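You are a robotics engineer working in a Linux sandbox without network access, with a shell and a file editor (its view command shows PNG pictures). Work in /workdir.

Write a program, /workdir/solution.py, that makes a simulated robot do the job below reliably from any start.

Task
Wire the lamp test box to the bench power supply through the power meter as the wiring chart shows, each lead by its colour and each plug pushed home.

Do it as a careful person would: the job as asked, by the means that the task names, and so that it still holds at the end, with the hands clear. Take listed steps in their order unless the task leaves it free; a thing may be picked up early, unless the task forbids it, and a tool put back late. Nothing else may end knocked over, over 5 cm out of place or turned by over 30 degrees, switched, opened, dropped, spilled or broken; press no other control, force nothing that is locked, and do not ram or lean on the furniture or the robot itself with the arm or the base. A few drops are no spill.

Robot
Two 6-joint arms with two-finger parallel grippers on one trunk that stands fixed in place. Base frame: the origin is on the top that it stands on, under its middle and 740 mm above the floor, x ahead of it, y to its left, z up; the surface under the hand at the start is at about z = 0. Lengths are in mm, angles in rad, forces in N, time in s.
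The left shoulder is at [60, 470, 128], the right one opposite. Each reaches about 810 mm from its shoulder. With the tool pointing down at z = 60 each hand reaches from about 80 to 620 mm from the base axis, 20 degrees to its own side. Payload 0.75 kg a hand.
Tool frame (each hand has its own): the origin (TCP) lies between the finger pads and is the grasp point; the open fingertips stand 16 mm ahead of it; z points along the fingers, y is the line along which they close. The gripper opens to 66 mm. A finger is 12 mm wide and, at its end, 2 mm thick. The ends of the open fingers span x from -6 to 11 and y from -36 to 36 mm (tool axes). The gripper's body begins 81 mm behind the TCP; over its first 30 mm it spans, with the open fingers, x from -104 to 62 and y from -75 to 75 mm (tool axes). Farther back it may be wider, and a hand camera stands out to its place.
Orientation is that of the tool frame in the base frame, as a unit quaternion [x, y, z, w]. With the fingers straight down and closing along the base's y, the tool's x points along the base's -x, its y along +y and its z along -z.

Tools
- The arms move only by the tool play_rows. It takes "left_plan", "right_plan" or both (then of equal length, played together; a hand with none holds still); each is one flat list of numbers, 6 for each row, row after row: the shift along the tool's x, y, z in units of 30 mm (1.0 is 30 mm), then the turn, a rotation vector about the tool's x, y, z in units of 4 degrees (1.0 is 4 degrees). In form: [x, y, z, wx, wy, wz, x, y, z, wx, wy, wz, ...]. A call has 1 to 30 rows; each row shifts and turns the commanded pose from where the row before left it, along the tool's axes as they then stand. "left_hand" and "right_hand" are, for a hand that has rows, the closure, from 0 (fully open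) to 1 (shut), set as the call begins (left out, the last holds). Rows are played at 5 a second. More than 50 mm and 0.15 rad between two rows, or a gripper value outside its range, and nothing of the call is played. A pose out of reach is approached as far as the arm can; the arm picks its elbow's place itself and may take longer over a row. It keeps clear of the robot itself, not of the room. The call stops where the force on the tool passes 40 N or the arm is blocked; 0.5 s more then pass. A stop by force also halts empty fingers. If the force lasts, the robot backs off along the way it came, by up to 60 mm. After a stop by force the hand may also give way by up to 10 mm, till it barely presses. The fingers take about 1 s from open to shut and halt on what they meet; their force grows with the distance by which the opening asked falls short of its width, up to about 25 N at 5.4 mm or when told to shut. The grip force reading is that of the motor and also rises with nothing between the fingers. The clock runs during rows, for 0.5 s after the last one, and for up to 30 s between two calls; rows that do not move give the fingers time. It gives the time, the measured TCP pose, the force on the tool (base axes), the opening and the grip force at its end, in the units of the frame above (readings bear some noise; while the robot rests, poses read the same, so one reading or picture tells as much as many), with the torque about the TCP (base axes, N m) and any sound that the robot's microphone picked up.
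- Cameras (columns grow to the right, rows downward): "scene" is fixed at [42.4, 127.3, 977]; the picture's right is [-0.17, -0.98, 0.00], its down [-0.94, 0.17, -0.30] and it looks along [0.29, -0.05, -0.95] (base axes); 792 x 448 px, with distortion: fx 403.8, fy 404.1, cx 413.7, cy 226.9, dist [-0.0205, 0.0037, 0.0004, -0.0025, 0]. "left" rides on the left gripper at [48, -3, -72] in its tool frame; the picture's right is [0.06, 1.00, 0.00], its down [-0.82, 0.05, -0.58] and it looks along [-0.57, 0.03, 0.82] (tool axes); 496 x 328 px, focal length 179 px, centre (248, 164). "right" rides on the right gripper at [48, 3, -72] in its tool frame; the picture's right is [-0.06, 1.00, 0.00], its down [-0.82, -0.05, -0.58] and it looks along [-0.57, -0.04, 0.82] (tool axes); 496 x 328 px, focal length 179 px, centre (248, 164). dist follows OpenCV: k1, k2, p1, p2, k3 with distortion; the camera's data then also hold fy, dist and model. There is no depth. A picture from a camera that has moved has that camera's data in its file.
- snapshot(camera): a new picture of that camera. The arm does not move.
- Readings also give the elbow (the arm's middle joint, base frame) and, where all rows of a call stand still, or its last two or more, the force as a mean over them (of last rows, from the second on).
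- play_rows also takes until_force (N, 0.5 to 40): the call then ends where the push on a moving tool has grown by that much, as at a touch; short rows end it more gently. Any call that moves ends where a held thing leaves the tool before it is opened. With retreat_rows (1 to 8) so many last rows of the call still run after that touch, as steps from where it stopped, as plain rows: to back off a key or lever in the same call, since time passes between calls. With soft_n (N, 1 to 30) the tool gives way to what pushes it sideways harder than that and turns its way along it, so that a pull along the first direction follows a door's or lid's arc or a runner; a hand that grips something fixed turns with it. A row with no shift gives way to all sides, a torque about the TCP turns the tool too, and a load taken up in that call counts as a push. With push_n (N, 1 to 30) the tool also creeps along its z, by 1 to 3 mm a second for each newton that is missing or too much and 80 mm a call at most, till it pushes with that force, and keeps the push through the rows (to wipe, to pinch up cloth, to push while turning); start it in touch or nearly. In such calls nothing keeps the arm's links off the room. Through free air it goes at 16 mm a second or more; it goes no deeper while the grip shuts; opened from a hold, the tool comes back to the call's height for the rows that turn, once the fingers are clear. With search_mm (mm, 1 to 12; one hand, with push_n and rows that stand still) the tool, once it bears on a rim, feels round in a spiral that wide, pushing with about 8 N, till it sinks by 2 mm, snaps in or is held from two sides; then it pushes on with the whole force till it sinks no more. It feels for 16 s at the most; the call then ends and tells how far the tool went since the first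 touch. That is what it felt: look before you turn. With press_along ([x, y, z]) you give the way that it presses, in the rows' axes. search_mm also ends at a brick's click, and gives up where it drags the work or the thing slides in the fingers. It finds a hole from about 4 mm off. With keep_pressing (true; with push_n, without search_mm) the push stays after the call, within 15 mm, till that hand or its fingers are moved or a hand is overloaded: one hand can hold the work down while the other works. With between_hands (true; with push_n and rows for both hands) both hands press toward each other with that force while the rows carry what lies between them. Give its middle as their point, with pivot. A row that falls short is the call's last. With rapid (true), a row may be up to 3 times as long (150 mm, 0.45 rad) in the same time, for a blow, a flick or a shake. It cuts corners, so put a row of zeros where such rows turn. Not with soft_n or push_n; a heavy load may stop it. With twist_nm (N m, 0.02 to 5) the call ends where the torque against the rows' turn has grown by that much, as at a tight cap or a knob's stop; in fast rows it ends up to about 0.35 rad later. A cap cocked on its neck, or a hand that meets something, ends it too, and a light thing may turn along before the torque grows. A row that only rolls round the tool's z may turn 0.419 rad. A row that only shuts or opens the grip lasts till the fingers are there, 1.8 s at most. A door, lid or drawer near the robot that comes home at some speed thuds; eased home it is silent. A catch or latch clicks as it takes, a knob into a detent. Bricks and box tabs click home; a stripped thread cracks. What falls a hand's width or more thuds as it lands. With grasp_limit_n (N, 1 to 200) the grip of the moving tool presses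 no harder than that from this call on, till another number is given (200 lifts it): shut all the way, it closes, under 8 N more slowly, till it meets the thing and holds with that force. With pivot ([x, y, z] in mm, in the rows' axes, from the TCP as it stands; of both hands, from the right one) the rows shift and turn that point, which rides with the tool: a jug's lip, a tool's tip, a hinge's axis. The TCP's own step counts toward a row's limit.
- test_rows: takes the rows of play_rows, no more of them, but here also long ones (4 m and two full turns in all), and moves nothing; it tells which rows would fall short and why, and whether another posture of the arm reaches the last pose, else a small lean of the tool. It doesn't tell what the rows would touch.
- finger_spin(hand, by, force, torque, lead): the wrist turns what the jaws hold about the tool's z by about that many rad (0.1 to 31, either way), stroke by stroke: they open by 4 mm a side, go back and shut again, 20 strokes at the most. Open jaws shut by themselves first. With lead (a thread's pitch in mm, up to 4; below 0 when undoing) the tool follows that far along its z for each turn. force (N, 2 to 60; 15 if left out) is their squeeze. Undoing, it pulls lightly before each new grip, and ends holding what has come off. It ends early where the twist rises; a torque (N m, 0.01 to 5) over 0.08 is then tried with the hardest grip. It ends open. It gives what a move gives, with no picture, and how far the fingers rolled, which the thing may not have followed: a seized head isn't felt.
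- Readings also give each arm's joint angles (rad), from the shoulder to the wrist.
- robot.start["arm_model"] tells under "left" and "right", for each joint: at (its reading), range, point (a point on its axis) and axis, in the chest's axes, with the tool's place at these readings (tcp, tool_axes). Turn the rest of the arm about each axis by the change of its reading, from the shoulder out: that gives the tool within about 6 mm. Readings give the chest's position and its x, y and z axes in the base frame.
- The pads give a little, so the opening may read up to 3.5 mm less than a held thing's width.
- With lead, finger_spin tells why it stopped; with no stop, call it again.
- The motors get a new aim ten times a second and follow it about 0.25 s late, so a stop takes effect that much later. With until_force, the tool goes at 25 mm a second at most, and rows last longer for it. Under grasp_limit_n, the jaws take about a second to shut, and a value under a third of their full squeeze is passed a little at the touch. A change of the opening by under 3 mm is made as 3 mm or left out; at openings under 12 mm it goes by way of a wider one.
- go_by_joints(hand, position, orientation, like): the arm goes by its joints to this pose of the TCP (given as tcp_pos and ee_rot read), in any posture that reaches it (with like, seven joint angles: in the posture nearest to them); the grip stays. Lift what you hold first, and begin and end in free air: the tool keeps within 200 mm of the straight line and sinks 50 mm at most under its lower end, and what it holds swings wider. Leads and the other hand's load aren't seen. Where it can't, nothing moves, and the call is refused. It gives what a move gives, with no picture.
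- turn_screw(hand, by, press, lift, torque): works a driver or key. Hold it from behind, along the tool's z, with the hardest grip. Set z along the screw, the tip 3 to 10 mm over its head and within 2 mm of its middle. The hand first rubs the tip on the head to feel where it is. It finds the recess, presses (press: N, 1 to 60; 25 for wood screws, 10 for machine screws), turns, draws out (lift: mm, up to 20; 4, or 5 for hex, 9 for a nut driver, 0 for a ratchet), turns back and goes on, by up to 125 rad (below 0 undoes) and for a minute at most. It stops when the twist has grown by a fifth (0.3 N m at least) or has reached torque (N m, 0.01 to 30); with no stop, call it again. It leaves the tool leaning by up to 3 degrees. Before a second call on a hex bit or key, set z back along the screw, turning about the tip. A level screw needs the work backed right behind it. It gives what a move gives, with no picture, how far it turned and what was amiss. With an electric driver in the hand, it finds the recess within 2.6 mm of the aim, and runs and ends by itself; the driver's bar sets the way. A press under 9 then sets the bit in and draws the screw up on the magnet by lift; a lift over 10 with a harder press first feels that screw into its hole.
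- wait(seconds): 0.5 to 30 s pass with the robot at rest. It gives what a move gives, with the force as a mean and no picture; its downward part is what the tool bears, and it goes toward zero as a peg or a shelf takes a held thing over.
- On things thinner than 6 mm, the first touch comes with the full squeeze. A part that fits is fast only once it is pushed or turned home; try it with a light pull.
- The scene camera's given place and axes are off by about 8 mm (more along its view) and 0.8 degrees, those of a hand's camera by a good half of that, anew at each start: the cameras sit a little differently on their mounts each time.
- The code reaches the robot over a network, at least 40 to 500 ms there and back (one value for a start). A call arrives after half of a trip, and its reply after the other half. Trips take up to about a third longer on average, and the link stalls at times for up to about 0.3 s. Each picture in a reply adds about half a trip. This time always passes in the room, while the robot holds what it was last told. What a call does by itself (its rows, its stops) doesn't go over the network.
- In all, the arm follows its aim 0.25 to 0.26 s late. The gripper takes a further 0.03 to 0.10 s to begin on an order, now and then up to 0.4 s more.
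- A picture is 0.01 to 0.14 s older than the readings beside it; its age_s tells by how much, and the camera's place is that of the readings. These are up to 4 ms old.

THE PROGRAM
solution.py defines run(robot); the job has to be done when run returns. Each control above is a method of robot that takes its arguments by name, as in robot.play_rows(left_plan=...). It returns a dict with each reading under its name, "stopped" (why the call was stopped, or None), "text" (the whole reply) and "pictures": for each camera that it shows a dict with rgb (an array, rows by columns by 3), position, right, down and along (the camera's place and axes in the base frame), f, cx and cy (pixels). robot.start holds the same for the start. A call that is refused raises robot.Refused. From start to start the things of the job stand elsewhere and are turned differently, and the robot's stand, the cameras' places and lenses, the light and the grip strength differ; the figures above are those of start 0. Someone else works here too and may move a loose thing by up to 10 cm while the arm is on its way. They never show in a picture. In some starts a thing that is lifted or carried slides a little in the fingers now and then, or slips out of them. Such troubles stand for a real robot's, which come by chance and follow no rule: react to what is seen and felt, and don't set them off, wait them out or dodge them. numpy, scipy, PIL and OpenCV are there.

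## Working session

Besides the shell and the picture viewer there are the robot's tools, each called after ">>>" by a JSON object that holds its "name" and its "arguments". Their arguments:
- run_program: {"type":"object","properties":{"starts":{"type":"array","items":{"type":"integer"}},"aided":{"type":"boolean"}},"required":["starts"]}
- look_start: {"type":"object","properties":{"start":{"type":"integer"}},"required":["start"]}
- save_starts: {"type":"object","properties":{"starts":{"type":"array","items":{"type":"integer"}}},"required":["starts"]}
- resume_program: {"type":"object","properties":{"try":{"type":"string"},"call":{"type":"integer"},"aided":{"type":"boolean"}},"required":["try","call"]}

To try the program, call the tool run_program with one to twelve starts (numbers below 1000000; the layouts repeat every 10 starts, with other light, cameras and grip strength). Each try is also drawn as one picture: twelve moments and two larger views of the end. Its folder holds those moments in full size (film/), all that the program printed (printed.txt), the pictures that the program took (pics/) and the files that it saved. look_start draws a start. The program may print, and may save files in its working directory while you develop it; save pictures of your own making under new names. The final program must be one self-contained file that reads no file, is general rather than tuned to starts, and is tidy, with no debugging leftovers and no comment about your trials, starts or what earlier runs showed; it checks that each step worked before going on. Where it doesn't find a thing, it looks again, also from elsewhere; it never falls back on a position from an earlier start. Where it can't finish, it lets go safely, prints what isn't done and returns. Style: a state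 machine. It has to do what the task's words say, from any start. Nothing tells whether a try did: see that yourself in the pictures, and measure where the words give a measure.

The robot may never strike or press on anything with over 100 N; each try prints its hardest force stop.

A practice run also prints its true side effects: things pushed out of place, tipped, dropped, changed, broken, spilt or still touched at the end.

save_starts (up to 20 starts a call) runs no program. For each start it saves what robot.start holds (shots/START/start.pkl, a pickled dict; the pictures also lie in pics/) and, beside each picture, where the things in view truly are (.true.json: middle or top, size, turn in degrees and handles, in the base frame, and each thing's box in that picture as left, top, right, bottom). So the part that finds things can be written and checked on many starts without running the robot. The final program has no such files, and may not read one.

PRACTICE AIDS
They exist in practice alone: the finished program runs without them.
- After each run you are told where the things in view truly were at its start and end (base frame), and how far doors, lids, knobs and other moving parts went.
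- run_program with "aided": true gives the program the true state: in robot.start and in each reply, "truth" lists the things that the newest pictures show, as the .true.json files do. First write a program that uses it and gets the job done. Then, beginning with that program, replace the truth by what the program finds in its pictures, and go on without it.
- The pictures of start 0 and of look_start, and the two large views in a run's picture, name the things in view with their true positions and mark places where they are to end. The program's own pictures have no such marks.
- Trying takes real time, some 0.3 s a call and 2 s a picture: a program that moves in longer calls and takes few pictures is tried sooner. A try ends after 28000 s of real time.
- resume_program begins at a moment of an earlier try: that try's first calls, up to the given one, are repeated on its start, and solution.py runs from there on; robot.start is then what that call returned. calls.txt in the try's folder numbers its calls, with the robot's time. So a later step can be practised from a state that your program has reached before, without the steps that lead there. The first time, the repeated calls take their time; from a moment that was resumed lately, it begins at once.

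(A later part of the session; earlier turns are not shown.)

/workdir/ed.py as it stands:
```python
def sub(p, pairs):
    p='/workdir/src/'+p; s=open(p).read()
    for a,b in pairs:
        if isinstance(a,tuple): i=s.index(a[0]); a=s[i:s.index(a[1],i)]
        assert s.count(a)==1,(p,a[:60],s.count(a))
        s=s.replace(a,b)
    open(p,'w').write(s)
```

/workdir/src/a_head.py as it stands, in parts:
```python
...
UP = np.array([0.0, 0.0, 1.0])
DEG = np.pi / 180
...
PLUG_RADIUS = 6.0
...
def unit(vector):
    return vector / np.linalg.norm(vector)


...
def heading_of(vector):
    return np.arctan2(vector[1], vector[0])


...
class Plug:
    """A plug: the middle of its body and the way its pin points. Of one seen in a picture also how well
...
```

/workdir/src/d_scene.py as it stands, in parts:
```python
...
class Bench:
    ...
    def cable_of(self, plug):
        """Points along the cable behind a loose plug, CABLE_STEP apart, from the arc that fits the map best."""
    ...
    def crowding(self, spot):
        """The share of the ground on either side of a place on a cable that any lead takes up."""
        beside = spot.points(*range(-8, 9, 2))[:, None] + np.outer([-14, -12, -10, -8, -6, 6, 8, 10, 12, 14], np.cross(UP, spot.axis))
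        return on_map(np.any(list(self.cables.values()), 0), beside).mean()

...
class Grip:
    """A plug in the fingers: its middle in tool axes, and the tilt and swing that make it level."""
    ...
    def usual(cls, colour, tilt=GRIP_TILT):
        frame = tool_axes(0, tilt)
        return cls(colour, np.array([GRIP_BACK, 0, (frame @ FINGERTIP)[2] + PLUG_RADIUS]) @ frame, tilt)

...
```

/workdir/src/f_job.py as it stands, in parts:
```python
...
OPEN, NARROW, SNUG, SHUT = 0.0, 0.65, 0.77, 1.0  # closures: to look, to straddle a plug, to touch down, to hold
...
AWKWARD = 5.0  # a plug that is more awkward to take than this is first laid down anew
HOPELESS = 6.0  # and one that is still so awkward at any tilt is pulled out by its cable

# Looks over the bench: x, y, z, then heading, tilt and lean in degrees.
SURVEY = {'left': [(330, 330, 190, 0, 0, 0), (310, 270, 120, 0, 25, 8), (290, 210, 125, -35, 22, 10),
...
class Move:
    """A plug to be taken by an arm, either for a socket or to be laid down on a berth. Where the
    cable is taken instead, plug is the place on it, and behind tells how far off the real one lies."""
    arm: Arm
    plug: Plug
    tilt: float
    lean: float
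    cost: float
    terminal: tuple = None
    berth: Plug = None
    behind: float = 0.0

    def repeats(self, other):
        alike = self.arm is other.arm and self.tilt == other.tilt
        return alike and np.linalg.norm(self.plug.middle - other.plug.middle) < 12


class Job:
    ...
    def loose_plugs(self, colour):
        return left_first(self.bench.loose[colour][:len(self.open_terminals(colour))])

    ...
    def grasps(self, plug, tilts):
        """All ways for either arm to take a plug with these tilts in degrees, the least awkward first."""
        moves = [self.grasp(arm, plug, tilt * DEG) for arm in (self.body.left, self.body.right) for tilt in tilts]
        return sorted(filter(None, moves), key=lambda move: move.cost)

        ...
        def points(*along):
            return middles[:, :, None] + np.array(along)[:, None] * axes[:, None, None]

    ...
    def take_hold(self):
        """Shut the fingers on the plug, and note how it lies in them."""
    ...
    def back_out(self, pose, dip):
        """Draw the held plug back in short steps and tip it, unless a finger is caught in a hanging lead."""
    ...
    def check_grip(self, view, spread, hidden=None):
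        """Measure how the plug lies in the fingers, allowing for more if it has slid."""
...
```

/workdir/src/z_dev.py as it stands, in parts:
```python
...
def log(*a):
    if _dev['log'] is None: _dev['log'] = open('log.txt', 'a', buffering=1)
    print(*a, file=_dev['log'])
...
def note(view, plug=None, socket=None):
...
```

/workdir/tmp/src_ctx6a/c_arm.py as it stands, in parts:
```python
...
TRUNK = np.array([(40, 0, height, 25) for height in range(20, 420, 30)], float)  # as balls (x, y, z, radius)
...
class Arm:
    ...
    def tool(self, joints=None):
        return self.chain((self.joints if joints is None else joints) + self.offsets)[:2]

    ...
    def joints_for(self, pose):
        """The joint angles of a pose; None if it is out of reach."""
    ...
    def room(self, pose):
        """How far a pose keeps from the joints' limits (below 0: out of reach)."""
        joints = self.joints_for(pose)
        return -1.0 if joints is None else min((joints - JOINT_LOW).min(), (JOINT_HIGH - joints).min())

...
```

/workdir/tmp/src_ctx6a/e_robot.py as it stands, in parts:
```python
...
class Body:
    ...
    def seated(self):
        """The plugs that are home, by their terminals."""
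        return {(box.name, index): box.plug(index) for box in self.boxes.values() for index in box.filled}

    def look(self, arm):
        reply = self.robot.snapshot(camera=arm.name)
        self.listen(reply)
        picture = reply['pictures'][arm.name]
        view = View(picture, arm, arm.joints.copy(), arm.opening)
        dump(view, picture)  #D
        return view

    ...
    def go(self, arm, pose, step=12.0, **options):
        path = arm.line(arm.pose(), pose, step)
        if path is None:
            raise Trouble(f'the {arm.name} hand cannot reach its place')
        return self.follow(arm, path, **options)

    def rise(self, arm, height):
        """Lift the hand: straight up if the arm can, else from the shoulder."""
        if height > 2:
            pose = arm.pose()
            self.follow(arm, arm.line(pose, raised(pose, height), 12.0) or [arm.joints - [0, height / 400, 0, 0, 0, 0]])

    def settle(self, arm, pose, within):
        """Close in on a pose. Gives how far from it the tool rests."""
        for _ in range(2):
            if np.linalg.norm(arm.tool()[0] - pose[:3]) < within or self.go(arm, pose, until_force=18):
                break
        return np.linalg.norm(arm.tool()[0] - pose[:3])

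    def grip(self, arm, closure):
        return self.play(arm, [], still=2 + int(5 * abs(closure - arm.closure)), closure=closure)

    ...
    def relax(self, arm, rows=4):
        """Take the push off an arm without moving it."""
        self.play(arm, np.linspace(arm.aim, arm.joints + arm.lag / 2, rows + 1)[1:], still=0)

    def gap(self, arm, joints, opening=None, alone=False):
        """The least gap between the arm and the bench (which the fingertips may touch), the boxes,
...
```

```bash
cd /workdir && sed -n 300,640p src/f_job.py
```

```text
        """How awkward it is for an arm to plug a socket, and the best lean of the hand for it."""
        box = self.boxes[terminal[0]]
        socket, inward = box.socket(terminal[1]), level(box.heading)
        if box.name == 'lamp' and arm is self.body.left:
            return np.inf, 0.0
        lever = abs(np.cross(socket - arm.shoulder, inward)[2])
        choices = [(np.inf, 0.0)]
        for lean in np.arange(-30, 36, 5) * DEG:
            home, start = (grip.stance_for(socket + depth * inward, box.heading, lean) for depth in (17, -32))
            room = min(arm.room(home), arm.room(raised(start, 25)))
            if room > 0.03:
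                gap = self.body.gap(arm, arm.joints_for(home), 20, alone=True)
                wanted = 30 * DEG if box.name == 'lamp' else 0
                choices.append((4 * abs(lean - wanted) + 30 * max(0.25 - room, 0) + 0.8 * max(4 - gap, 0), lean))
        cost, lean = min(choices)
        return cost + max(lever - 440, 0) / 20, lean

    def pluggers(self, terminal):
        """The arms that can plug a socket, each with how much more awkwardly than the best."""
        efforts = {arm: self.plugging(arm, terminal, Grip.usual(self.colour))[0] for arm in (self.body.left, self.body.right)}
        return {arm: effort - min(efforts.values()) for arm, effort in efforts.items() if np.isfinite(effort)}

    def sweeping(self, terminal, axes, others, margin):
        """The risk that the springy lead sweeps its other plug to the panel when this socket is plugged first.
        The lead's bend should lie on this socket's side, the other plug far back or toward its own socket."""
        box, side = self.boxes[terminal[0]], 1 if terminal == self.open_terminals(self.colour)[0] else -1
        offsets = (others - box.socket(terminal[1])) @ rot_z(box.heading) @ [1, 0.9 * side, 0]
        return 12 * np.maximum(side * axes[..., 1] - 0.2, 0) + 0.3 * np.maximum(offsets + margin, 0)

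    def choose_move(self):
        blockers = self.blockers(self.colour)
        if blockers:
            self.colour, self.waiting = blockers[0], self.colour
            return self.find_plugs
        terminals, plugs = self.open_terminals(self.colour), self.loose_plugs(self.colour)
        moves = []
        for terminal in terminals:
            for (arm, effort), plug in itertools.product(self.pluggers(terminal).items(), plugs):
                drawback = 0.0
                if len(terminals) == 2:
                    other = next((other.middle for other in plugs if other is not plug), plug.middle - [40, 0, 0])
                    twisted = len(plugs) == 2 and plugs.index(plug) != terminals.index(terminal)
                    drawback = self.sweeping(terminal, plug.axis, other, 103) + 15 * twisted
                move = self.grasp(arm, plug, GRIP_TILT)
                if move:
                    moves.append(replace(move, cost=move.cost + drawback + effort, terminal=terminal))
        self.move = move = min(moves, key=lambda move: move.cost, default=None)
        if move is None or (move.cost > AWKWARD and self.shifts[self.colour] < 4):
            log('awkward', move and (move.arm.name, round(move.lean / DEG), round(move.cost, 1)))  #D
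            return self.choose_shift
        log('move', self.colour, move.arm.name, move.terminal, move.plug.middle.round(), 'tilt', round(move.tilt / DEG), 'lean', round(move.lean / DEG), 'cost', round(move.cost, 1))  #D
        return self.check_box

    def free_berths(self, plugs):
        """Places on the bench for one of a lead's plugs or for both side by side, the best first."""
        colour, terminals = self.colour, self.open_terminals(self.colour)
        sockets = np.array([self.boxes[name].socket(index) for name, index in terminals])
        xs, ys, headings = (grid.ravel() for grid in np.meshgrid(
            np.arange(150, 340, 12), sockets[:, 1].mean() + np.arange(-165, 166, 15), np.arange(-105, 106, 15) * DEG))
        axes = level(headings)
        sides = np.array([22, -22] if len(plugs) == 2 else [0])
        middles = np.column_stack([xs, ys, 0 * xs + PLUG_RADIUS])[:, None] + sides[:, None] * np.cross(UP, axes)[:, None]

        def points(*along):
            return middles[:, :, None] + np.array(along)[:, None] * axes[:, None, None]

        bodies, cables = points(-20, 0, 15, 30), points(*range(-40, -65 * len(plugs), -12))
        costs = (24 - self.bench.clearance(colour, bodies)).clip(0).sum((1, 2)) / 8
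        costs += (10 - self.bench.clearance(colour, cables)).clip(0).sum((1, 2)) / 25
        for other in set(COLOURS) - {colour}:
            weight = 0.3 if other == self.waiting or not self.open_terminals(other) else 0.01
            costs += weight * (25 + self.under_loop(other, bodies).max((1, 2))).clip(0)
        for plug in self.loose_plugs(colour):
            if plug not in plugs:
                costs += (38 - np.linalg.norm(bodies - plug.middle, axis=-1).min((1, 2))).clip(0)
        for plug in self.body.seated().values():
            if plug.colour == colour:
                span = np.linalg.norm(points(-25)[:, 0, 0] - plug.points(-25), axis=-1)
                aside = unit(sockets[0] - plug.middle)
                costs += (span - 190).clip(0) / 5 + (70 - span).clip(0) / 10
                costs += (50 - (middles[:, 0] - plug.middle) @ aside).clip(0) / 12 + 3 * (0.5 - axes @ aside).clip(0)
        if len(terminals) == 2:
            costs += np.min([self.sweeping(terminal, axes, middles[:, index - 1], 135) for index, terminal in enumerate(terminals)], 0)
        shifts = np.linalg.norm(middles - [plug.middle for plug in plugs], axis=-1).mean(1)
        costs += shifts / 100 + (40 - shifts).clip(0) / 5 * bool(self.waiting)
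        costs += np.abs(wrap(headings - heading_of(sum(plug.axis for plug in plugs)))) + np.abs(ys - sockets[:, 1].mean()) / 150
        takers = [[arm for arm, effort in self.pluggers(terminal).items() if effort < 2] for terminal in terminals]
        if len(plugs) < len(terminals):
            takers = [takers[0 if plugs[0].axis[1] < 0 else 1]]
        for best in np.argsort(costs)[:3000]:
            berths = [Plug(colour, middle, axes[best]) for middle in middles[best]]
            if all(any(self.at_ease(arm, self.grasp_stance(berth, GRIP_TILT, 0.0), 0.12) for arm in arms)
                   for berth, arms in zip(berths, takers)):
                yield berths

    def at_ease(self, arm, pose, spare):
        room, gap = self.leeway(arm, pose)
        return room > spare and gap > 9

    def laying_stance(self, arm, grip, berth):
        """A pose that lays a held plug on a berth, or None."""
        poses = (grip.stance_for(berth.tip, heading_of(berth.axis), lean * DEG) for lean in (0, 10, -10, 20, -20))
        return next((pose for pose in poses if self.at_ease(arm, pose, 0.04)), None)

    def choose_shift(self):
        """Choose berths for the lead's loose plugs, unless that is done, and the plug to be laid there next."""
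        takes = {plug: self.grasps(plug, (-10, 0, 12, 24, 36)) for plug in self.loose_plugs(self.colour)}
        plugs = [plug for plug, moves in takes.items() if moves and moves[0].cost < HOPELESS + 2 * self.tugs[self.colour]]
        if not plugs:
            return self.choose_tug
        self.shifts[self.colour] += not self.berths
        if self.berths:
            plugs, choices = [max(plugs, key=lambda plug: np.linalg.norm(plug.middle - self.berthed.middle))], [self.berths]
        else:
            choices = self.free_berths(plugs)
        for berths in choices:
            moves = [next((replace(move, berth=berth) for move in own if move.cost < own[0].cost + 4 and
                           self.laying_stance(move.arm, Grip.usual(self.colour, move.tilt), berth) is not None), None)
                     for own, berth in zip(map(takes.get, plugs), berths)]
            if all(moves):
                # The plug whose move spreads the lead goes first, so that its cable doesn't cross.
                self.move = move = max(moves, key=lambda move: sum(np.linalg.norm(move.berth.middle - plug.middle)
                                                                   for plug in plugs if plug is not move.plug))
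                self.berths = [berth for berth in berths if berth is not move.berth]
                log('move', self.colour, move.arm.name, 'shift', move.plug.middle.round(), 'tilt', round(move.tilt / DEG), 'lean', round(move.lean / DEG), 'cost', round(move.cost, 1))  #D
                return self.pick
        raise Trouble(f'there is no free place for the {self.colour} lead')

    def choose_tug(self):
        """No plug can be taken: choose a place on the cable behind one, by which to pull it into the open."""
        self.berths, moves = [], []
        self.tugs[self.colour] += 1
        for plug in self.loose_plugs(self.colour):
            cable = max((self.bench.cable_of(replace(plug, axis=way * plug.axis)) for way in (1, -1)), key=len)
            for index in range(1, len(cable) - 1, 2):
                spot = Plug(self.colour, cable[index], unit(cable[index - 1] - cable[index + 1]))
                behind = CABLE_STEP * (index + 1) - PLUG_TAIL
                moves += [replace(move, behind=behind, cost=2 * move.cost + move.tilt / (6 * DEG) + behind / 15 + 60 * self.bench.crowding(spot))
                          for move in self.grasps(spot, (0, 12, 24, 36))]
        if not moves or self.tugs[self.colour] > 5:
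            raise Trouble(f'the {self.colour} lead cannot be reached')
        self.move = move = min(moves, key=lambda move: move.cost)
        log('move', self.colour, move.arm.name, 'tug', move.plug.middle.round(), move.behind, 'tilt', round(move.tilt / DEG), 'lean', round(move.lean / DEG), 'cost', round(move.cost, 1))  #D
        return self.tug

    def check_box(self):
        """The box may have been moved since it was last seen."""
        box = self.boxes[self.move.terminal[0]]
        before = box.foot, len(box.filled)
        self.find_box(box, self.move.arm)
        return self.pick if np.linalg.norm(box.foot - before[0]) < 15 and len(box.filled) == before[1] else self.next_lead

    # Taking a plug

    def pick(self):
        """Come down over the plug in two steps, looking before each."""
        body, move = self.body, self.move
        arm, plug = move.arm, move.plug
        body.park(body.other(arm))
        body.travel(arm, raised(self.grasp_stance(plug, move.tilt, move.lean), 55), closure=NARROW)
        twin = next((other for other in self.loose_plugs(self.colour) if 10 < np.linalg.norm(other.middle - plug.middle) < 26), None)
        for height in (24, 4):
            view = body.look(arm)
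            seen, twin = fit_pair(view, plug, twin) if twin else (fit_lying_plug(view, plug), None)
            if seen.match < 0.7:
                seen = min(self.bench.plugs_in(view, [self.colour]), key=lambda other: np.linalg.norm(other.middle - plug.middle), default=seen)
            log('plug', seen.middle.round(1), round(heading_of(seen.axis) / DEG, 1), round(seen.match, 2), 'clutter', round(sum(clutter(view, seen).values()), 2))  #D
            note(view, seen)  #D
            if seen.match < 0.6 or np.linalg.norm(seen.middle - plug.middle) > 18 or seen.axis @ plug.axis < 0.9:
                raise Trouble(f'the {self.colour} plug is not where it was seen')
            plug, (left, right) = seen, finger_places(view, seen)
            pose = self.grasp_stance(plug, move.tilt, move.lean) + np.r_[np.cross(UP, plug.axis) * (left - right) / 2, 0, 0, 0]
            if body.go(arm, raised(pose, height), until_force=18, closure=1 - (left + right - 2) / 66 if height > 10 else None) or \
                    body.settle(arm, raised(pose, height), 6.0 if height > 10 else min(left, right) / 4) > 7:
                raise Trouble('something lies in the way of the fingers')
            log('fingers', left, right)  #D
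        self.move, self.landing = replace(move, plug=plug), pose
        hanging = {home.colour for home in body.seated().values()}
        self.hooked = any(cable_share(view, plug, range(8, 56 if colour in hanging else 30), (-9, -7, 7, 9), colour) > 0.03
                          for colour in COLOURS if colour != self.colour)
        self.hooked |= min(box_distance(plug.tip, box) for box in self.boxes.values()) < 24
        return self.take_hold

    def shut_fingers(self):
        """Set the fingertips on the bench and shut them."""
        body, arm, pose = self.body, self.move.arm, self.landing
        body.go(arm, raised(pose, 6 * abs(np.sin(self.move.lean)) - 1.5), step=2.5, free=False)
        body.relax(arm, 1)
        if arm.opening > 18:
            body.grip(arm, SNUG)
        body.lean_on(arm, arm.joints_for(raised(pose, -2.0)), -2 * UP, pose[:3], 2)
        off = (arm.tool()[0] - pose[:3]) @ rot_z(pose[3])
        log('touch err', off.round(1))  #D
        if abs(off[1]) > 6.5 or off[2] > 6.5:
            raise Trouble('a finger has landed on something')
        if body.grip(arm, SHUT):
            body.grip(arm, SHUT)

    def tug(self):
        """Take a lead by its cable, and draw the plug out from where it lies."""
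        body, move = self.body, self.move
        arm, pose = move.arm, self.grasp_stance(move.plug, move.tilt, move.lean)
        body.park(body.other(arm))
        body.travel(arm, raised(pose, 55), closure=NARROW)
        note(body.look(arm), move.plug)  #D
        if body.go(arm, raised(pose, 4), step=8.0, until_force=18) or body.settle(arm, raised(pose, 4), 2.5) > 7:
            raise Trouble('something lies in the way of the fingers')
        self.landing = pose
        self.shut_fingers()
        log('pinched', arm.opening)  #D
        if arm.opening > 5:
            raise Trouble(f'the fingers did not close on the {self.colour} cable alone')
        grip = Grip.usual(self.colour, move.tilt)
        self.grip = replace(grip, middle=grip.middle + move.behind * tool_axes(0, move.tilt)[0])
        self.bench.loose[self.colour] = []
        self.back_out(pose, 0)
        body.rise(arm, 60 - arm.tool()[0][2])
        note(body.look(arm), move.plug)  #D
        return self.lay_down

    def take_hold(self):
        """Shut the fingers on the plug, and note how it lies in them."""
        move = self.move
        arm, plug, pose = move.arm, move.plug, self.landing
        self.shut_fingers()
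        position, axes = arm.tool()
        frame = tool_axes(0, move.tilt)
        middle = (axes.T @ (plug.middle - position)) @ frame.T
        log('in hand', middle.round(1), 'w', arm.opening)  #D
        middle = [middle[0], 0, (middle[2] + (plug.middle - pose[:3]) @ tool_axes(*pose[3:]) @ frame[2]) / 2]
        if not 8.5 < arm.opening < 13:
            raise Trouble(f'the fingers did not close on the {self.colour} plug alone')
        self.grip = Grip(self.colour, middle @ frame, move.tilt)
        self.bench.loose[self.colour] = [other for other in self.bench.loose[self.colour] if np.linalg.norm(other.middle - plug.middle) > 10]
        return self.lift

    def lift(self):
        """Lift the plug, first drawing its pin out from under any cable, and see how it lies in the fingers."""
        body, move = self.body, self.move
        arm, pose = move.arm, self.grasp_stance(move.plug, move.tilt, move.lean)
        if self.hooked:
            self.back_out(pose, 20 * DEG)
        if arm.tool()[0][2] < 50:
            body.go(arm, raised(pose, 55), step=8)
        self.check_grip(body.look(arm), np.array([1.5, 0.5, 0.6, 8, 1.5]))
        return self.lay_down if move.berth else self.carry

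    def back_out(self, pose, dip):
        """Draw the held plug back in short steps and tip it, unless a finger is caught in a hanging lead."""
        body, arm = self.body, self.move.arm
        steps = [pose + np.r_[min(back / 2, 8) * UP - back * self.move.plug.axis, 0, 0, 0] for back in (8, 16, 24, 32)]
        dipped = steps[-1] + [0, 0, 55, 0, -dip, 0]
        if all(arm.room(via) > 0 and body.gap(arm, arm.joints_for(via)) > 2 for via in (steps[-1], dipped)):
            log('NOTE backs out')  #D
            for step in steps:
                body.go(arm, step, step=8, free=False)
                log('held back', round((arm.tool()[0] - step[:3]) @ self.move.plug.axis, 1))  #D
                if (arm.tool()[0] - step[:3]) @ self.move.plug.axis > 5:
                    log('NOTE caught')  #D
                    body.go(arm, raised(pose, 8), step=8, free=False)
                    return
            body.go(arm, dipped, step=10)

    def check_grip(self, view, spread, hidden=None):
        """Measure how the plug lies in the fingers, allowing for more if it has slid."""
        arm = self.move.arm
        if arm.opening < 8.5:
            raise Trouble(f'the {self.colour} plug has slipped from the fingers')
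        fits = [fit_grip(view, self.grip, spread, hidden)]
        if fits[0][1] < 3:
            fits.append(fit_grip(view, self.grip, spread * [3, 1, 4, 2, 1], hidden))
        self.grip = max(fits, key=lambda fit: fit[1])[0]
        log('grip', show_grip(self.grip), [round(fit[1], 1) for fit in fits])  #D
        note(view, self.grip.plug(*arm.tool()))  #D

    def lay_down(self):
        """Lay the plug on its berth; if it has none, on a free place near where it lay."""
        body, move = self.body, self.move
        arm, self.laying = move.arm, True
        berths = itertools.chain([move.berth] if move.berth else [], (berths[0] for berths in self.free_berths([move.plug])))
        for berth in berths:
            pose = self.laying_stance(arm, self.grip, berth)
            if pose is not None and body.route(arm, raised(pose, 45), 22.0, self.grip):
                break
        else:
            raise Trouble('there is no place to lay the plug down')
        log('lay', berth.middle, round(heading_of(berth.axis) / DEG))  #D
        body.travel(arm, raised(pose, 45), self.grip)
        body.go(arm, raised(pose, 1), step=8, free=False)
        body.relax(arm, 1)
        body.grip(arm, NARROW)
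        self.grip, self.laying, self.berthed = None, False, berth
        body.go(arm, raised(pose, 60))
        self.bench.loose[self.colour].insert(0, berth)
        return self.find_plugs if self.berths else self.next_lead

    # Plugging it in

    def carry(self):
        body, arm, (name, index) = self.body, self.move.arm, self.move.terminal
        self.socket, self.misses, self.barred = self.boxes[name].socket(index), 0, []
        self.lean = self.plugging(arm, (name, index), self.grip)[1]
        log('lean', round(self.lean / DEG))  #D
        body.travel(arm, raised(self.socket_stance(36), 35), self.grip)
        body.go(arm, self.socket_stance(32), step=7)
        self.doubt = 9.0 * np.eye(3)
        self.sight_socket(wide=True)
        return self.hold_lamp if name == 'lamp' else self.line_up

    def socket_stance(self, gap):
        """The pose that holds the pin's tip this far in front of the socket. The last stretch slopes
        like the camera's line of sight, so that a wrong guess of the panel's distance does no harm."""
        heading = self.boxes[self.move.terminal[0]].heading
        above = np.interp(gap, (-9, -2, 5), (0, -0.6, 1.5))
        return self.grip.stance_for(self.socket - gap * level(heading) + above * UP, heading, self.lean)

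    def tip_error(self):
        """The gap between the pin's tip and the panel, and how far the tip is off the socket's axis."""
        heading = self.boxes[self.move.terminal[0]].heading
        error = (self.socket - self.grip.plug(*self.move.arm.tool()).tip) @ rot_z(heading)
        return error[0], np.linalg.norm(error[1:])

    def sight_socket(self, wide=False):
        """Take a picture, and from it the plug's place in the fingers and the socket's place."""
        arm, (name, index) = self.move.arm, self.move.terminal
        box, collar = self.boxes[name], BOX_SOCKETS[name][index][1]
        inward = level(box.heading)
        view = self.body.look(arm)
        if wide:
            steps = np.arange(-16, 16.1, 1.0)
            grid = self.socket + steps[:, None, None] * np.cross(UP, inward) + steps[:, None] * UP
            scores = np.nan_to_num(collar_score(view, grid, box.heading, collar))
            scores = cv2.GaussianBlur(scores.astype(np.float32), (0, 0), 1)
            log('wide', round(float(scores.max()), 2), (grid[np.unravel_index(scores.argmax(), scores.shape)] - self.socket).round())  #D
            if scores.max() < 0.5:
                raise Trouble(f'the socket of the {name} is not where it was seen')
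            self.socket = grid[np.unravel_index(scores.argmax(), scores.shape)]

        def on_panel(pixels):
            rays = view.rays(pixels)
            return view.position + rays * ((self.socket - view.position) @ inward / np.maximum(rays @ inward, 1e-3))[:, None]
```

```bash
cd /workdir && sed -n 640,920p src/f_job.py; cat src/z_dev.py; cat exp.py; cat t36.py
```

```text
            return view.position + rays * ((self.socket - view.position) @ inward / np.maximum(rays @ inward, 1e-3))[:, None]

        def on_collar(pixels):
            return np.linalg.norm(on_panel(pixels) - self.socket, axis=1) < COLLAR_RADIUS + 1.5

        if self.tip_error()[0] > 18 or arm.opening < 8.5:
            self.check_grip(view, np.array([1.2, 0.3, 0.4, 6, 1.0]), on_collar)
        centre, quality = fit_collar(view, self.socket, box.heading, covered_by(view, self.grip.plug(*arm.tool())))
        sight = unit(centre - view.position)
        noise = 0.06 * np.eye(3) + 4.0 * np.outer(sight, sight)
        self.doubt = self.doubt + 0.25 * np.eye(3)
        log('collar', ((centre - self.socket) @ rot_z(box.heading)).round(1), 'q', round(quality, 1))  #D
        if quality > 2.2 and np.linalg.norm(centre - self.socket) < 12:
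            gain = self.doubt @ np.linalg.inv(self.doubt + noise)
            self.socket, self.doubt = self.socket + gain @ (centre - self.socket), self.doubt - gain @ self.doubt
        log('   tip error', ((self.socket - self.grip.plug(*arm.tool()).tip) @ rot_z(box.heading)).round(1))  #D
        note(view, self.grip.plug(*arm.tool()), (self.socket, box.heading))  #D
        truth_gap(self)  #D

    def holds(self):
        """Poses of the free hand with its fingertips on the lamp box's top, beside the lens, the best first.
        The nearer they are to the line of the push, the less the box can turn about them."""
        body, lamp, worker = self.body, self.boxes['lamp'], self.move.arm
        arm, line = body.other(worker), BOX_SOCKETS['lamp'][self.move.terminal[1]][0]
        busy = np.vstack([worker.balls(worker.joints_for(self.socket_stance(gap)), 24) for gap in (32, 8, -17)])
        aimed = np.vstack([worker.balls(aim, 11) for aim in self.push_aims()])
        others = [box for box in self.boxes.values() if box is not lamp]
        choices = []
        for inward, left in itertools.product((20, 34, 120), range(line, 46, 12)):
            spot = lamp.point(inward, left, LAMP_TOP)
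            for angles in itertools.product(range(-105, -14, 15), (15, 25, 35, 43, 50, 57), (-30, -15, 0, 15)):
                angles = np.array(angles) * DEG
                pose = stance(spot - tool_axes(*angles) @ FINGERTIP, *angles)
                room = min(arm.room(pose), arm.room(raised(pose, 25)))
                if room > 0.03 and all(np.abs(angles - barred).max() > 20 * DEG for barred in self.barred):
                    balls = np.vstack([arm.balls(arm.joints_for(raised(pose, up)), 0)[10:] for up in (0, 25)])
                    gap = min(ball_gap(balls, busy), *[(box_distance(balls[:, :3], box) - balls[:, 3]).min() + 12 for box in others])
                    if gap > 12:
                        joints = arm.joints_for(pose)
                        overlap = -ball_gap(arm.balls(joints + arm.bracing(joints, self.holding_force(), spot), 0), aimed)
                        cost = (left - line) + max(30 - gap, 0) + 0.6 * max(overlap - 8, 0)
                        choices.append((cost + 150 * max(0.2 - room, 0) + 10 * (angles[1] + abs(angles[2])), pose, spot))
        return [choice[1:] for choice in sorted(choices, key=lambda choice: choice[0])]

    def holding_force(self):
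        return -HOLD_FORCE * (UP + 0.3 * level(self.boxes['lamp'].heading))

    def push_aims(self):
        """Where the plugging arm will be aimed as the pin goes in."""
        arm, inward = self.move.arm, level(self.boxes[self.move.terminal[0]].heading)
        steps = [(arm.joints_for(self.socket_stance(gap)), force) for gap, force in ((0, 0), (-10, 8), (-17, 14), (-17, 19))]
        return [joints + arm.lag + arm.bracing(joints, force * inward, self.socket) for joints, force in steps]

    def hold_lamp(self):
        """Press the light lamp box onto the bench with the free hand's fingertips."""
        body, arm = self.body, self.body.other(self.move.arm)
        for pose, spot in self.holds()[:20]:
            if body.route(arm, raised(pose, 25), 36.0):
                break
        else:
            raise Trouble('the free hand cannot reach the lamp box')
        log('hold', (pose / [1, 1, 1, DEG, DEG, DEG]).round())  #D
        body.travel(arm, raised(pose, 25), closure=SHUT)
        body.go(arm, raised(pose, 8))
        body.settle(arm, raised(pose, 8), 2.5)
        self.hold = raised(pose, -3), spot
        self.press_lamp()
        if not body.can_play(self.move.arm, self.push_aims()):
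            return self.shift_hold
        return self.push_home if self.tip_error()[0] < 0 else self.line_up

    def shift_hold(self):
        """The holding hand stands in the other's way: lift it, to set it down elsewhere."""
        log('NOTE hold barred')  #D
        self.barred.append(self.hold[0][3:])
        self.body.relax(self.move.arm)
        self.let_lamp_go()
        if self.tip_error()[0] > 0:
            self.body.go(self.move.arm, self.socket_stance(32), step=6.0)
        return self.hold_lamp

    def press_lamp(self):
        body, arm, (pose, spot) = self.body, self.body.left, self.hold
        body.go(arm, pose, step=3.0, free=False)
        body.lean_on(arm, arm.joints_for(pose), self.holding_force(), spot, 6, still=2)
        log('holding', (arm.tool()[0] - pose[:3]).round(1), arm.force)  #D

    def let_lamp_go(self):
        body, arm = self.body, self.body.left
        if self.hold:
            self.hold = None
            body.relax(arm)
            body.rise(arm, 35)
            body.park(arm)

    def line_up(self):
        """Bring the tip to the socket in ever shorter steps, all forward, so that no joint turns back."""
        body, arm = self.body, self.move.arm
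        for gap in (20, 11, 6, 3):
            body.go(arm, self.socket_stance(gap), step=4.0)
            self.sight_socket()
        return self.shift_hold if self.hold and not body.can_play(arm, self.push_aims()) else self.enter

    def enter(self):
        """Slip the pin in as far as it goes freely. If it stops on the panel, that tells where the panel is."""
        body, arm = self.body, self.move.arm
        inward = level(self.boxes[self.move.terminal[0]].heading)
        self.snaps = body.heard('snap')
        body.follow(arm, [arm.joints_for(self.socket_stance(gap)) for gap in (0.5, -2, -4.5)], free=False)
        first = self.tip_error()[0]  #D
        body.lean_on(arm, arm.joints_for(self.socket_stance(-10)), 8 * inward, self.socket + 10 * inward, 5, still=2)
        if -6.5 < self.tip_error()[0] < -2.5:
            log('NOTE wiggles', round(self.tip_error()[0], 1))  #D
            self.rock(12, 9, 2.0)
        gap = self.tip_error()[0]
        log('entered', f'{first:.1f}>{gap:.1f}', round(self.tip_error()[1], 1))  #D
        if gap < -6.5:
            return self.push_home
        sight = self.socket - arm.camera(arm.joints)[0]
        self.socket = self.socket - np.clip(gap, -2.5, 4) * sight / (sight @ inward)
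        return self.back_off

    def back_off(self):
        """Draw the pin back, to aim anew."""
        self.misses += 1
        if self.misses > 2:
            raise Trouble(f'the {self.colour} plug does not go in')
        if not self.draw_back():
            raise Trouble(f'the {self.colour} plug sticks half way')
        self.sight_socket(wide=True)
        return self.line_up

    def draw_back(self):
        """Take the pin out of the socket, unless the socket holds it: the box would come along."""
        body, arm = self.body, self.move.arm
        gap, inward = self.tip_error()[0], level(self.boxes[self.move.terminal[0]].heading)
        body.relax(arm)
        if gap < -HELD_DEPTH:
            return False
        if gap < -5:
            body.go(arm, self.socket_stance(gap + 16), step=4.0, free=False, still=2)
            log('drawn', round(arm.force @ inward, 1), round(self.tip_error()[0] - gap, 1))  #D
            if arm.force @ inward > 10.5:
                body.relax(arm)
                return False
        body.go(arm, self.socket_stance(32), step=6.0)
        return True

    def rock(self, depth, force, degrees):
        """Push along the socket's axis, and rock the plug so that it cannot wedge. Gives why the robot stopped."""
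        arm, inward = self.move.arm, level(self.boxes[self.move.terminal[0]].heading)
        pose, aims = self.socket_stance(-depth), []
        for row in range(20):
            angle = degrees * DEG * min(1, row / 4, (19 - row) / 3)
            joints = arm.joints_for(turned_about(pose, self.socket + (depth - 6) * inward, angle * np.cos(0.75 * row), angle * np.sin(0.75 * row)))
            aims.append(joints + arm.lag + arm.bracing(joints, min(1, (row + 2) / 4) * force * inward, self.socket + depth * inward))
        return self.body.play(arm, aims, still=0)

    def push_home(self):
        """Push till the plug snaps home. A box that gives way is followed till it stands."""
        body, arm, (name, index) = self.body, self.move.arm, self.move.terminal
        box, pushes, given = self.boxes[name], list(PUSHES), 0.0
        while pushes and given < 110 and arm.opening > 8.5:
            force = PUSH_FORCE + pushes[0][0] + 2 * min(self.setbacks[self.colour], 4)
            stopped = self.rock(PIN_LENGTH, force, pushes[0][1])
            inward, left, _ = (self.grip.plug(*arm.tool()).tip - self.socket) @ rot_z(box.heading)
            log('pushed', round(force), np.round([inward, left], 1), 'snap' * (body.heard('snap') > self.snaps))  #D
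            snapped = body.heard('snap') > self.snaps
            if inward > PIN_LENGTH + 5:
                shift = inward - (PIN_LENGTH + 2 if snapped else 14)
                self.socket = self.socket + rot_z(box.heading) @ [shift, left, 0]
                box.heading -= 0.45 * DEG * left
                box.foot, given = box.foot + self.socket - box.socket(index), given + shift
            elif inward > PIN_LENGTH and len(pushes) < len(PUSHES):
                pushes.clear()  # the plug has slid back in the fingers, which now bear on the panel
            else:
                pushes.pop(0)
            if snapped:
                box.filled[index] = self.colour
                box.ajar.discard(index)
                return self.release
            if stopped and self.hold:
                if 'reach' in stopped:
                    return self.shift_hold
                self.press_lamp()
        if self.tip_error()[0] < -HELD_DEPTH or index in box.ajar:
            raise Trouble(f'the {self.colour} plug does not go home')
        return self.back_off

    def release(self):
        body, arm = self.body, self.move.arm
        body.relax(arm)
        self.grip = None
        body.grip(arm, 0.7)
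        pose = arm.pose()
        pose[:3] -= 40 * arm.tool()[1][:, 2]
        body.go(arm, pose, step=8)
        self.let_lamp_go()
        return self.next_lead

    # Setbacks and the end

    def recover(self):
        """Back away from what went wrong. A plug that is still in the hand is laid down, or left in the socket that holds it."""
        body, move = self.body, self.move
        self.berths = []
        if move:
            arm = move.arm
            self.failed.append(move)
            if self.grip and 8 < arm.opening < 14 and not self.laying:
                self.laying = True
                if self.socket is not None and self.tip_error()[0] < 25:
                    box, index = self.boxes[move.terminal[0]], move.terminal[1]
                    if index in box.ajar or not self.draw_back():
                        box.filled[index], self.laying = self.colour, False
                        box.ajar.add(index)
                        return self.release
                body.relax(arm)
                self.let_lamp_go()
                return self.lay_down
            body.relax(arm)
            self.grip, self.laying = None, False
            body.grip(arm, NARROW)
            self.let_lamp_go()
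        for arm in (body.left, body.right):
            body.rise(arm, 90 - arm.tool()[0][2])
        return self.next_lead

    def retake(self):
        """Take a plug that stands in its socket but is not home."""
        body, arm, (name, index) = self.body, self.move.arm, self.move.terminal
        box, self.grip = self.boxes[name], None
        nose, plug = self.find_box(box, arm).get(index, (None, None))
        if index not in box.ajar:
            return self.next_lead
        if plug is None:
            raise Trouble(f'the {self.colour} plug does not show in its socket')
        grip, inward = Grip.usual(self.colour), level(box.heading)
        self.lean = self.plugging(arm, (name, index), grip)[1]
        pose = grip.stance_for(nose + PIN_LENGTH * inward - UP, box.heading, self.lean)
        log('NOTE retake', round((box.socket(index) - nose) @ inward, 1))  #D
        back = np.r_[tool_axes(*pose[3:])[:, 2], 0, 0, 0]
        body.travel(arm, pose - 45 * back, closure=NARROW)
        body.go(arm, pose - 20 * back, step=6.0)
        if body.go(arm, pose, step=5.0, until_force=18) or body.settle(arm, pose, 2.0) > 5:
            raise Trouble('something is in the way of the fingers')
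        body.grip(arm, SHUT)
        if not 8.5 < arm.opening < 13:
            raise Trouble(f'the fingers did not close on the {self.colour} plug alone')
        position, axes = arm.tool()
        self.grip = replace(grip, middle=(nose - PLUG_FRONT * inward - position) @ axes * [1, 0, 1])
        self.socket, self.snaps, self.barred = box.socket(index), body.heard('snap'), []
        return self.hold_lamp if name == 'lamp' else self.push_home

    def check_work(self):
        """See that every plug still stands in its socket. After a pop, one that stands out is not home."""
        body, wanted = self.body, len(self.open_terminals())
        popped, self.pops = body.heard('pop') > self.pops, body.heard('pop')
        standing_out = {}
        for box in self.boxes.values():
            if box.filled:
                for index, (place, plug) in self.find_box(box, body.right if box.name == 'lamp' else body.left).items():
                    if plug and index not in box.ajar:
                        standing_out[box.name, index] = (box.socket(index) - place) @ level(box.heading)
        log('standing out', np.round(list(standing_out.values()), 1), len(body.seated()))  #D
        terminal = max(standing_out, key=standing_out.get, default=None)
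        if popped and len(self.open_terminals()) == wanted and terminal and standing_out[terminal] > 2:
            self.boxes[terminal[0]].ajar.add(terminal[1])
        left = self.open_terminals() + self.ajar_terminals()
        return self.next_lead if any(self.setbacks[self.wiring[terminal]] < SETBACKS_PER_LEAD for terminal in left) else self.clear_hands

    def clear_hands(self):
        for arm in (self.body.left, self.body.right):
            self.body.park(arm)
        return None


def run(robot):
    robot = Counted(robot)  #D
    return dev_run(robot)  #D
    Job(robot).run()


# ---- development only
import os, pickle, time, traceback, copy
np.set_printoptions(suppress=True, linewidth=220, legacy='1.25')
_dev = dict(calls=0, pics=0, log=None, t=0, truth=None, t0=time.time())
def log(*a):
    if _dev['log'] is None: _dev['log'] = open('log.txt', 'a', buffering=1)
    print(*a, file=_dev['log'])
class Counted:
    def __init__(s, robot): s._r = robot; s.start = robot.start; s.Refused = robot.Refused
    def __getattr__(s, name):
        f = getattr(s._r, name)
        def call(**kw):
            _dev['calls'] += 1; r = f(**kw); _dev['t'] = r.get('t', _dev['t'])
            if name == 'snapshot': _dev['truth'] = r.get('truth')
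            return r
        return call
def trace(arm, reply):
    skip = ('t:', 'chest') + tuple(h + k for h in ('left', 'right') for k in ('_tcp', '_ee', '_force', '_moment', '_width', '_gripper', '_joint', '_elbow', ' joints allow', '_mean'))
    extra = [l for l in reply['text'].split('\n') if l and not l.startswith(skip) and 'stops so far' not in l]
    log(f"      . {_dev['calls']} {arm.name[0]}", arm.tool()[0].round(1), 'lead', ((arm.aim - arm.joints) * 1000).round().astype(int), 'F', arm.force, 'w', arm.opening, *extra)
def dump(view, picture):
    _dev['pics'] += 1; view.n = _dev['pics']
    pickle.dump(dict(picture=picture, arm=copy.deepcopy(view.arm), joints=view.joints, opening=view.opening, truth=_dev['truth']), open(f'v{view.n:03d}.pkl', 'wb'))
    cv2.imwrite(f'v{view.n:03d}.png', picture['rgb'][:, :, ::-1])
    log(f"      * {_dev['calls']} v{view.n:03d} {view.arm.name}")
def note(view, plug=None, socket=None):
    u = view.project(plug.middle + 8 * plug.axis); k = 4
    M = np.array([[k, 0, 160 - k * u[0]], [0, k, 240 - k * u[1]]])
    im = cv2.warpAffine((255 * (view.rgb[:, :, ::-1] / 255) ** .7).astype(np.uint8), M, (320, 480), flags=cv2.INTER_CUBIC)
    def draw(P, c):
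        for p in P: cv2.circle(im, tuple(np.rint(((p - u) * k + [160, 240]) * 4).astype(int).tolist()), 3, c, -1, cv2.LINE_AA, 2)
    for cone in (PLUG_SHELL[0], PLUG_SHELL[1], PLUG_PIN):
        P = view.project(cone_points(plug, cone)); draw(P[cv2.convexHull(P.astype(np.float32), returnPoints=False).ravel()], (0, 255, 0))
    if socket:
        a = np.linspace(0, 6.283, 24)[:, None]
        draw(view.project(socket[0] + COLLAR_RADIUS * (np.cos(a) * level(socket[1] + np.pi / 2) + np.sin(a) * UP)), (255, 255, 0)); draw([view.project(socket[0])], (255, 255, 0))
    cv2.putText(im, f'v{view.n:03d}', (4, 470), 0, .6, (255, 0, 255), 1)
    cv2.imwrite(f'n{view.n:03d}.png', im)
def truth_gap(job):
    T = _dev['truth'] or []; arm = job.move.arm; p = job.grip.plug(*arm.tool())
    c = [t for t in T if t['name'] == job.colour + ' banana plug']
    if c:
        t = min(c, key=lambda t: np.linalg.norm(t['centre'] - p.middle))
        log('   true plug', t['centre'], t['tilt'] - 90, 'mine', (p.middle + 2.5 * p.axis).round(1), round(np.arcsin(p.axis[2]) / DEG, 1), 'socket', job.socket.round(1))
def plugs_true(job, colour, arm, tag=''):
    job.body.look(arm); T = list(_dev['truth'] or [])
    log(tag, [(t['centre'], t['tilt']) for t in T if t['name'] == colour + ' banana plug'], [t['centre'] for t in T if t['name'] == colour + ' test lead'])
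def show_grip(g): return (g.middle @ tool_axes(0, g.tilt).T).round(1), round(g.tilt / DEG, 1), round(g.swing / DEG, 1)
def mark(job, state):
    log(f"== {state.__name__} call {_dev['calls']} t {_dev['t']} real {time.time() - _dev['t0']:.0f}")
    robot, job.body.robot = job.body.robot, None
    try: pickle.dump(({k: v for k, v in job.__dict__.items() if k != 'survey'}, state.__name__, _dev['pics']), open(f"state{_dev['calls']:04d}_{state.__name__}.pkl", 'wb'))
    except Exception as e: log('no state saved', e)
    job.body.robot = robot
def dev_run(robot):
    import sys, types
    mod = sys.modules.setdefault(Job.__module__, types.ModuleType(Job.__module__))
    for c in (Arm, Body, Box, Plug, Grip, Move, View, Bench): setattr(mod, c.__name__, c)
    job = Job.__new__(Job) if RESUME else Job(robot)
    if RESUME:
        d, name, _dev['pics'] = pickle.load(open('/workdir/runs/' + RESUME, 'rb')); job.__dict__.update({'tugs': dict.fromkeys(COLOURS, 0), **d}); job.body.robot = robot
        _dev['calls'] = int(RESUME.split('state')[-1][:4]); job.survey = getattr(job, name)
    try: experiment(job) if 'experiment' in globals() else job.run()
    except Exception: log(traceback.format_exc()); print(traceback.format_exc()[-300:])
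def experiment(job):
    """scramble some leads, then do the job"""
    st = job.body.robot.start
    rng = np.random.default_rng(int(abs(st['left_tcp_pos'][0] * 10 + st['right_tcp_pos'][1] * 1000 + st['left_force'][1] * 1e6)))
    def steps(state, stop):
        while state.__name__ not in stop:
            mark(job, state); state = state()
    steps(job.survey, ('next_lead',))
    def random_berths(plugs):
        mid = np.mean([p.middle for p in plugs], 0); h0 = heading_of(sum(p.axis for p in plugs))
        for _ in range(300):
            h = h0 + rng.uniform(-45, 45) * DEG; c = np.array([rng.uniform(190, 345), mid[1] + rng.uniform(-90, 90), 6.0])
            if abs(h) > 125 * DEG or np.linalg.norm(c - mid) < 40: continue
            berths = [Plug(job.colour, c + s * np.cross(UP, level(h)), level(h)) for s in ([20, -20] if len(plugs) == 2 else [0])]
            pts = np.vstack([b.points(-60, -20, 0, 30) for b in berths])
            if min(box_distance(pts, b).min() for b in job.boxes.values()) < 15: continue
            if min(job.bench.clearance(job.colour, b.points(-10, 0, 10)).min() for b in berths) < 10: continue
            yield berths
    job.free_berths = random_berths
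    for colour in rng.permutation(COLOURS)[:3]:
        job.colour, job.waiting, job.berths = str(colour), 'x', []
        try: steps(job.find_plugs, ('next_lead',))
        except Trouble as e:
            log('scramble', e); job.laying = True; job.recover()
    del job.free_berths
    log('NOTE SCRAMBLED'); log('move SCRAMBLED -')
    job.bench = Bench(job.body); job.wiring = {}; job.shifts = dict.fromkeys(COLOURS, 0); job.tugs = dict.fromkeys(COLOURS, 0); job.failed = []
    job.colour = job.move = job.waiting = None; job.berths = []
    job.run()
from dl import *
ims=[]
for r,call in (('030_start44',333),('030_start47',296),('030_start49',591),('030_start49',575),('029_start39',716)):
    fs=[f for f in sorted(glob.glob(rundir(r)+'/state*choose_shift.pkl')) if int(os.path.basename(f)[5:9])>=call-1]
    j=Job.__new__(Job); j.__dict__.update(load(fs[0])[0]); j.tugs=dict.fromkeys(COLOURS,0); print(fs[0][14:])
    try: print(j.choose_shift().__name__); j.choose_tug()
    except Trouble as e: print(e)
    im=np.full(BENCH.shape,255,np.uint8)
    for c,col in dict(red=(0,0,220),black=(0,0,0),yellow=(0,190,230),blue=(220,80,0)).items(): im[j.bench.cables[c]]=col
    im=cv2.resize(im,None,fx=2,fy=2,interpolation=0); px=lambda p:tuple(((p-BENCH[0,0])[1::-1]/BENCH_STEP*2).round().astype(int).tolist())
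    for p in j.loose_plugs(j.colour):
        print(p.middle.round(),round(heading_of(p.axis)/DEG),len(j.bench.cable_of(p)))
        for q in j.bench.cable_of(p): cv2.circle(im,px(q),1,(0,200,0),-1)
    if j.move: cv2.circle(im,px(j.move.plug.middle),8,(255,0,255),1)
    u=px(p.middle)[0]; ims.append(im[130:480,u-130:u+170])
    if j.move and j.move.behind: print([(b[0].middle[:2].round(),round(heading_of(b[0].axis)/DEG)) for b,_ in zip(j.free_berths([j.move.plug]),range(3))])
sheet(ims,5)
```

```bash
cd /workdir && rm -rf tmp/src_ctx7a && cp -r src tmp/src_ctx7a && cat ed.py && cat > e1.py <<'EOF'
from ed import sub
sub('e_robot.py', [("    def settle(self, arm, pose, within):", '''    def drag(self, arm, way, length, height):
        """Draw what the hand holds over the bench in short steps, rising to a height. Gives whether it got
        all the way; where it is held back, as by a hanging lead, it goes back to where it began."""
        start = arm.pose()
        for gone in np.arange(6, length + 1, 6):
            pose = start + np.r_[gone * way + min(gone / 2, height) * UP, 0, 0, 0]
            if arm.room(pose) < 0 or self.gap(arm, arm.joints_for(pose)) < min(2, self.gap(arm, arm.joints)):
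                return False
            self.go(arm, pose, step=8, free=False)
            log('held back', gone, round((pose[:3] - arm.tool()[0]) @ way, 1))  #D
            if (pose[:3] - arm.tool()[0]) @ way > 4.5:
                log('NOTE caught')  #D
                self.go(arm, pose + np.r_[-min(gone, 30) * way, 0, 0, 0], step=8, free=False)
                return False
        return True

    def settle(self, arm, pose, within):''')])
sub('e_robot.py', [("where it is held back, as by a hanging lead, it goes back to where it began.", "where it is held back, as by a hanging lead, it gives way again.")])
sub('f_job.py', [
(('    """A plug to be taken by an arm, either', '    arm: Arm\n    plug: Plug\n    tilt'), '''    """A plug to be taken by an arm, either for a socket or to be laid down on a berth.
    Where the cable is taken instead, plug and berth are places of the cable."""
'''),
("    behind: float = 0.0\n", ""),
(("        self.berths, moves = [], []\n        self.tugs", "        if not moves or self.tugs"), '''        self.berths, moves = [], []
        self.tugs[self.colour] += 1
        hanging = np.vstack([plug.points(*range(-20, -120, -6)) for plug in self.body.seated().values()] + [TRUNK[:1, :3]])
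        for plug in self.loose_plugs(self.colour):
            pull = TUG_LENGTH * unit(plug.middle.clip([220, -60, 0], [220, 320, PLUG_RADIUS]) - plug.middle)
            cable = max((self.bench.cable_of(replace(plug, axis=way * plug.axis)) for way in (1, -1)), key=len)
            for index in range(1, len(cable) - 1, 2):
                spot = Plug(self.colour, cable[index], unit(cable[index - 1] - cable[index + 1]))
                risk = 60 * self.bench.crowding(spot) + max(26 - np.linalg.norm((hanging - spot.middle)[:, :2], axis=1).min(), 0)
                moves += [replace(move, berth=replace(spot, middle=spot.middle + pull), cost=2 * move.cost + index / 3 + risk)
                          for way in (1, -1) for move in self.grasps(replace(spot, axis=way * spot.axis), (0, 12, 24, 36))]
'''),
("move.plug.middle.round(), move.behind, 'tilt'", "move.plug.middle.round(), round(heading_of(move.plug.axis) / DEG), 'tilt'"),
(("        grip = Grip.usual(self.colour, move.tilt)\n        self.grip = replace(grip, middle=grip.middle + move.behind", "    def take_hold(self):"), '''        body.drag(arm, unit(move.berth.middle - move.plug.middle), TUG_LENGTH, 14)
        note(body.look(arm), move.plug)  #D
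        body.relax(arm, 1)
        body.grip(arm, NARROW)
        body.rise(arm, 50)
        return self.find_plugs

'''),
(("        if self.hooked:\n            self.back_out", "        if arm.tool()[0][2] < 50:"), '''        dipped = pose + np.r_[63 * UP - 30 * move.plug.axis, 0, -20 * DEG, 0]
        if self.hooked and body.drag(arm, -move.plug.axis, 30, 8) and arm.room(dipped) > 0 and body.gap(arm, arm.joints_for(dipped)) > 2:
            log('NOTE backs out')  #D
            body.go(arm, dipped, step=10)
'''),
(("    def back_out(self, pose, dip):", "    def check_grip(self"), ""),
("HOPELESS = 6.0  # and one that is still so awkward at any tilt is pulled out by its cable\n", "HOPELESS = 6.0  # and one that is still so awkward at any tilt is pulled out by its cable\nTUG_LENGTH = 90.0\n"),
])
EOF
python e1.py && grep -n "def lift" -A14 src/f_job.py && sed -i 's/    if j.move and j.move.behind.*//' t36.py && python build.py && python t36.py
```

```text
def sub(p, pairs):
    p='/workdir/src/'+p; s=open(p).read()
    for a,b in pairs:
        if isinstance(a,tuple): i=s.index(a[0]); a=s[i:s.index(a[1],i)]
        assert s.count(a)==1,(p,a[:60],s.count(a))
        s=s.replace(a,b)
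    open(p,'w').write(s)
537:    def lift(self):
538-        """Lift the plug, first drawing its pin out from under any cable, and see how it lies in the fingers."""
539-        body, move = self.body, self.move
540-        arm, pose = move.arm, self.grasp_stance(move.plug, move.tilt, move.lean)
541-        dipped = pose + np.r_[63 * UP - 30 * move.plug.axis, 0, -20 * DEG, 0]
542-        if self.hooked and body.drag(arm, -move.plug.axis, 30, 8) and arm.room(dipped) > 0 and body.gap(arm, arm.joints_for(dipped)) > 2:
543-            log('NOTE backs out')  #D
544-            body.go(arm, dipped, step=10)
545-        if arm.tool()[0][2] < 50:
546-            body.go(arm, raised(pose, 55), step=8)
547-        self.check_grip(body.look(arm), np.array([1.5, 0.5, 0.6, 8, 1.5]))
548-        return self.lay_down if move.berth else self.carry
549-
550-    def check_grip(self, view, spread, hidden=None):
551-        """Measure how the plug lies in the fingers, allowing for more if it has slid."""
2191 lines
030_start44/state0332_choose_shift.pkl
choose_tug
move red left tug [270. 227.   6.] -7 tilt 24 lean 0 cost 17.1
[374. 219.   6.] 1 18
030_start47/state0296_choose_shift.pkl
choose_tug
move red left tug [346. 264.   6.] 13 tilt 24 lean 0 cost 0.6
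[378. 277.   6.] -159 2
030_start49/state0590_choose_shift.pkl
choose_tug
move black left tug [323. 181.   6.] -65 tilt 24 lean 0 cost 3.7
[348. 100.   6.] -74 18
030_start49/state0575_choose_shift.pkl
choose_tug
move black left tug [334. 155.   6.] 96 tilt 12 lean -8 cost 3.5
[341. 111.   6.] -81 18
029_start39/state0716_choose_shift.pkl
choose_tug
move red left tug [359. 152.   6.] 6 tilt 36 lean -20 cost 13.6
[397. 239.   6.] 88 18
```

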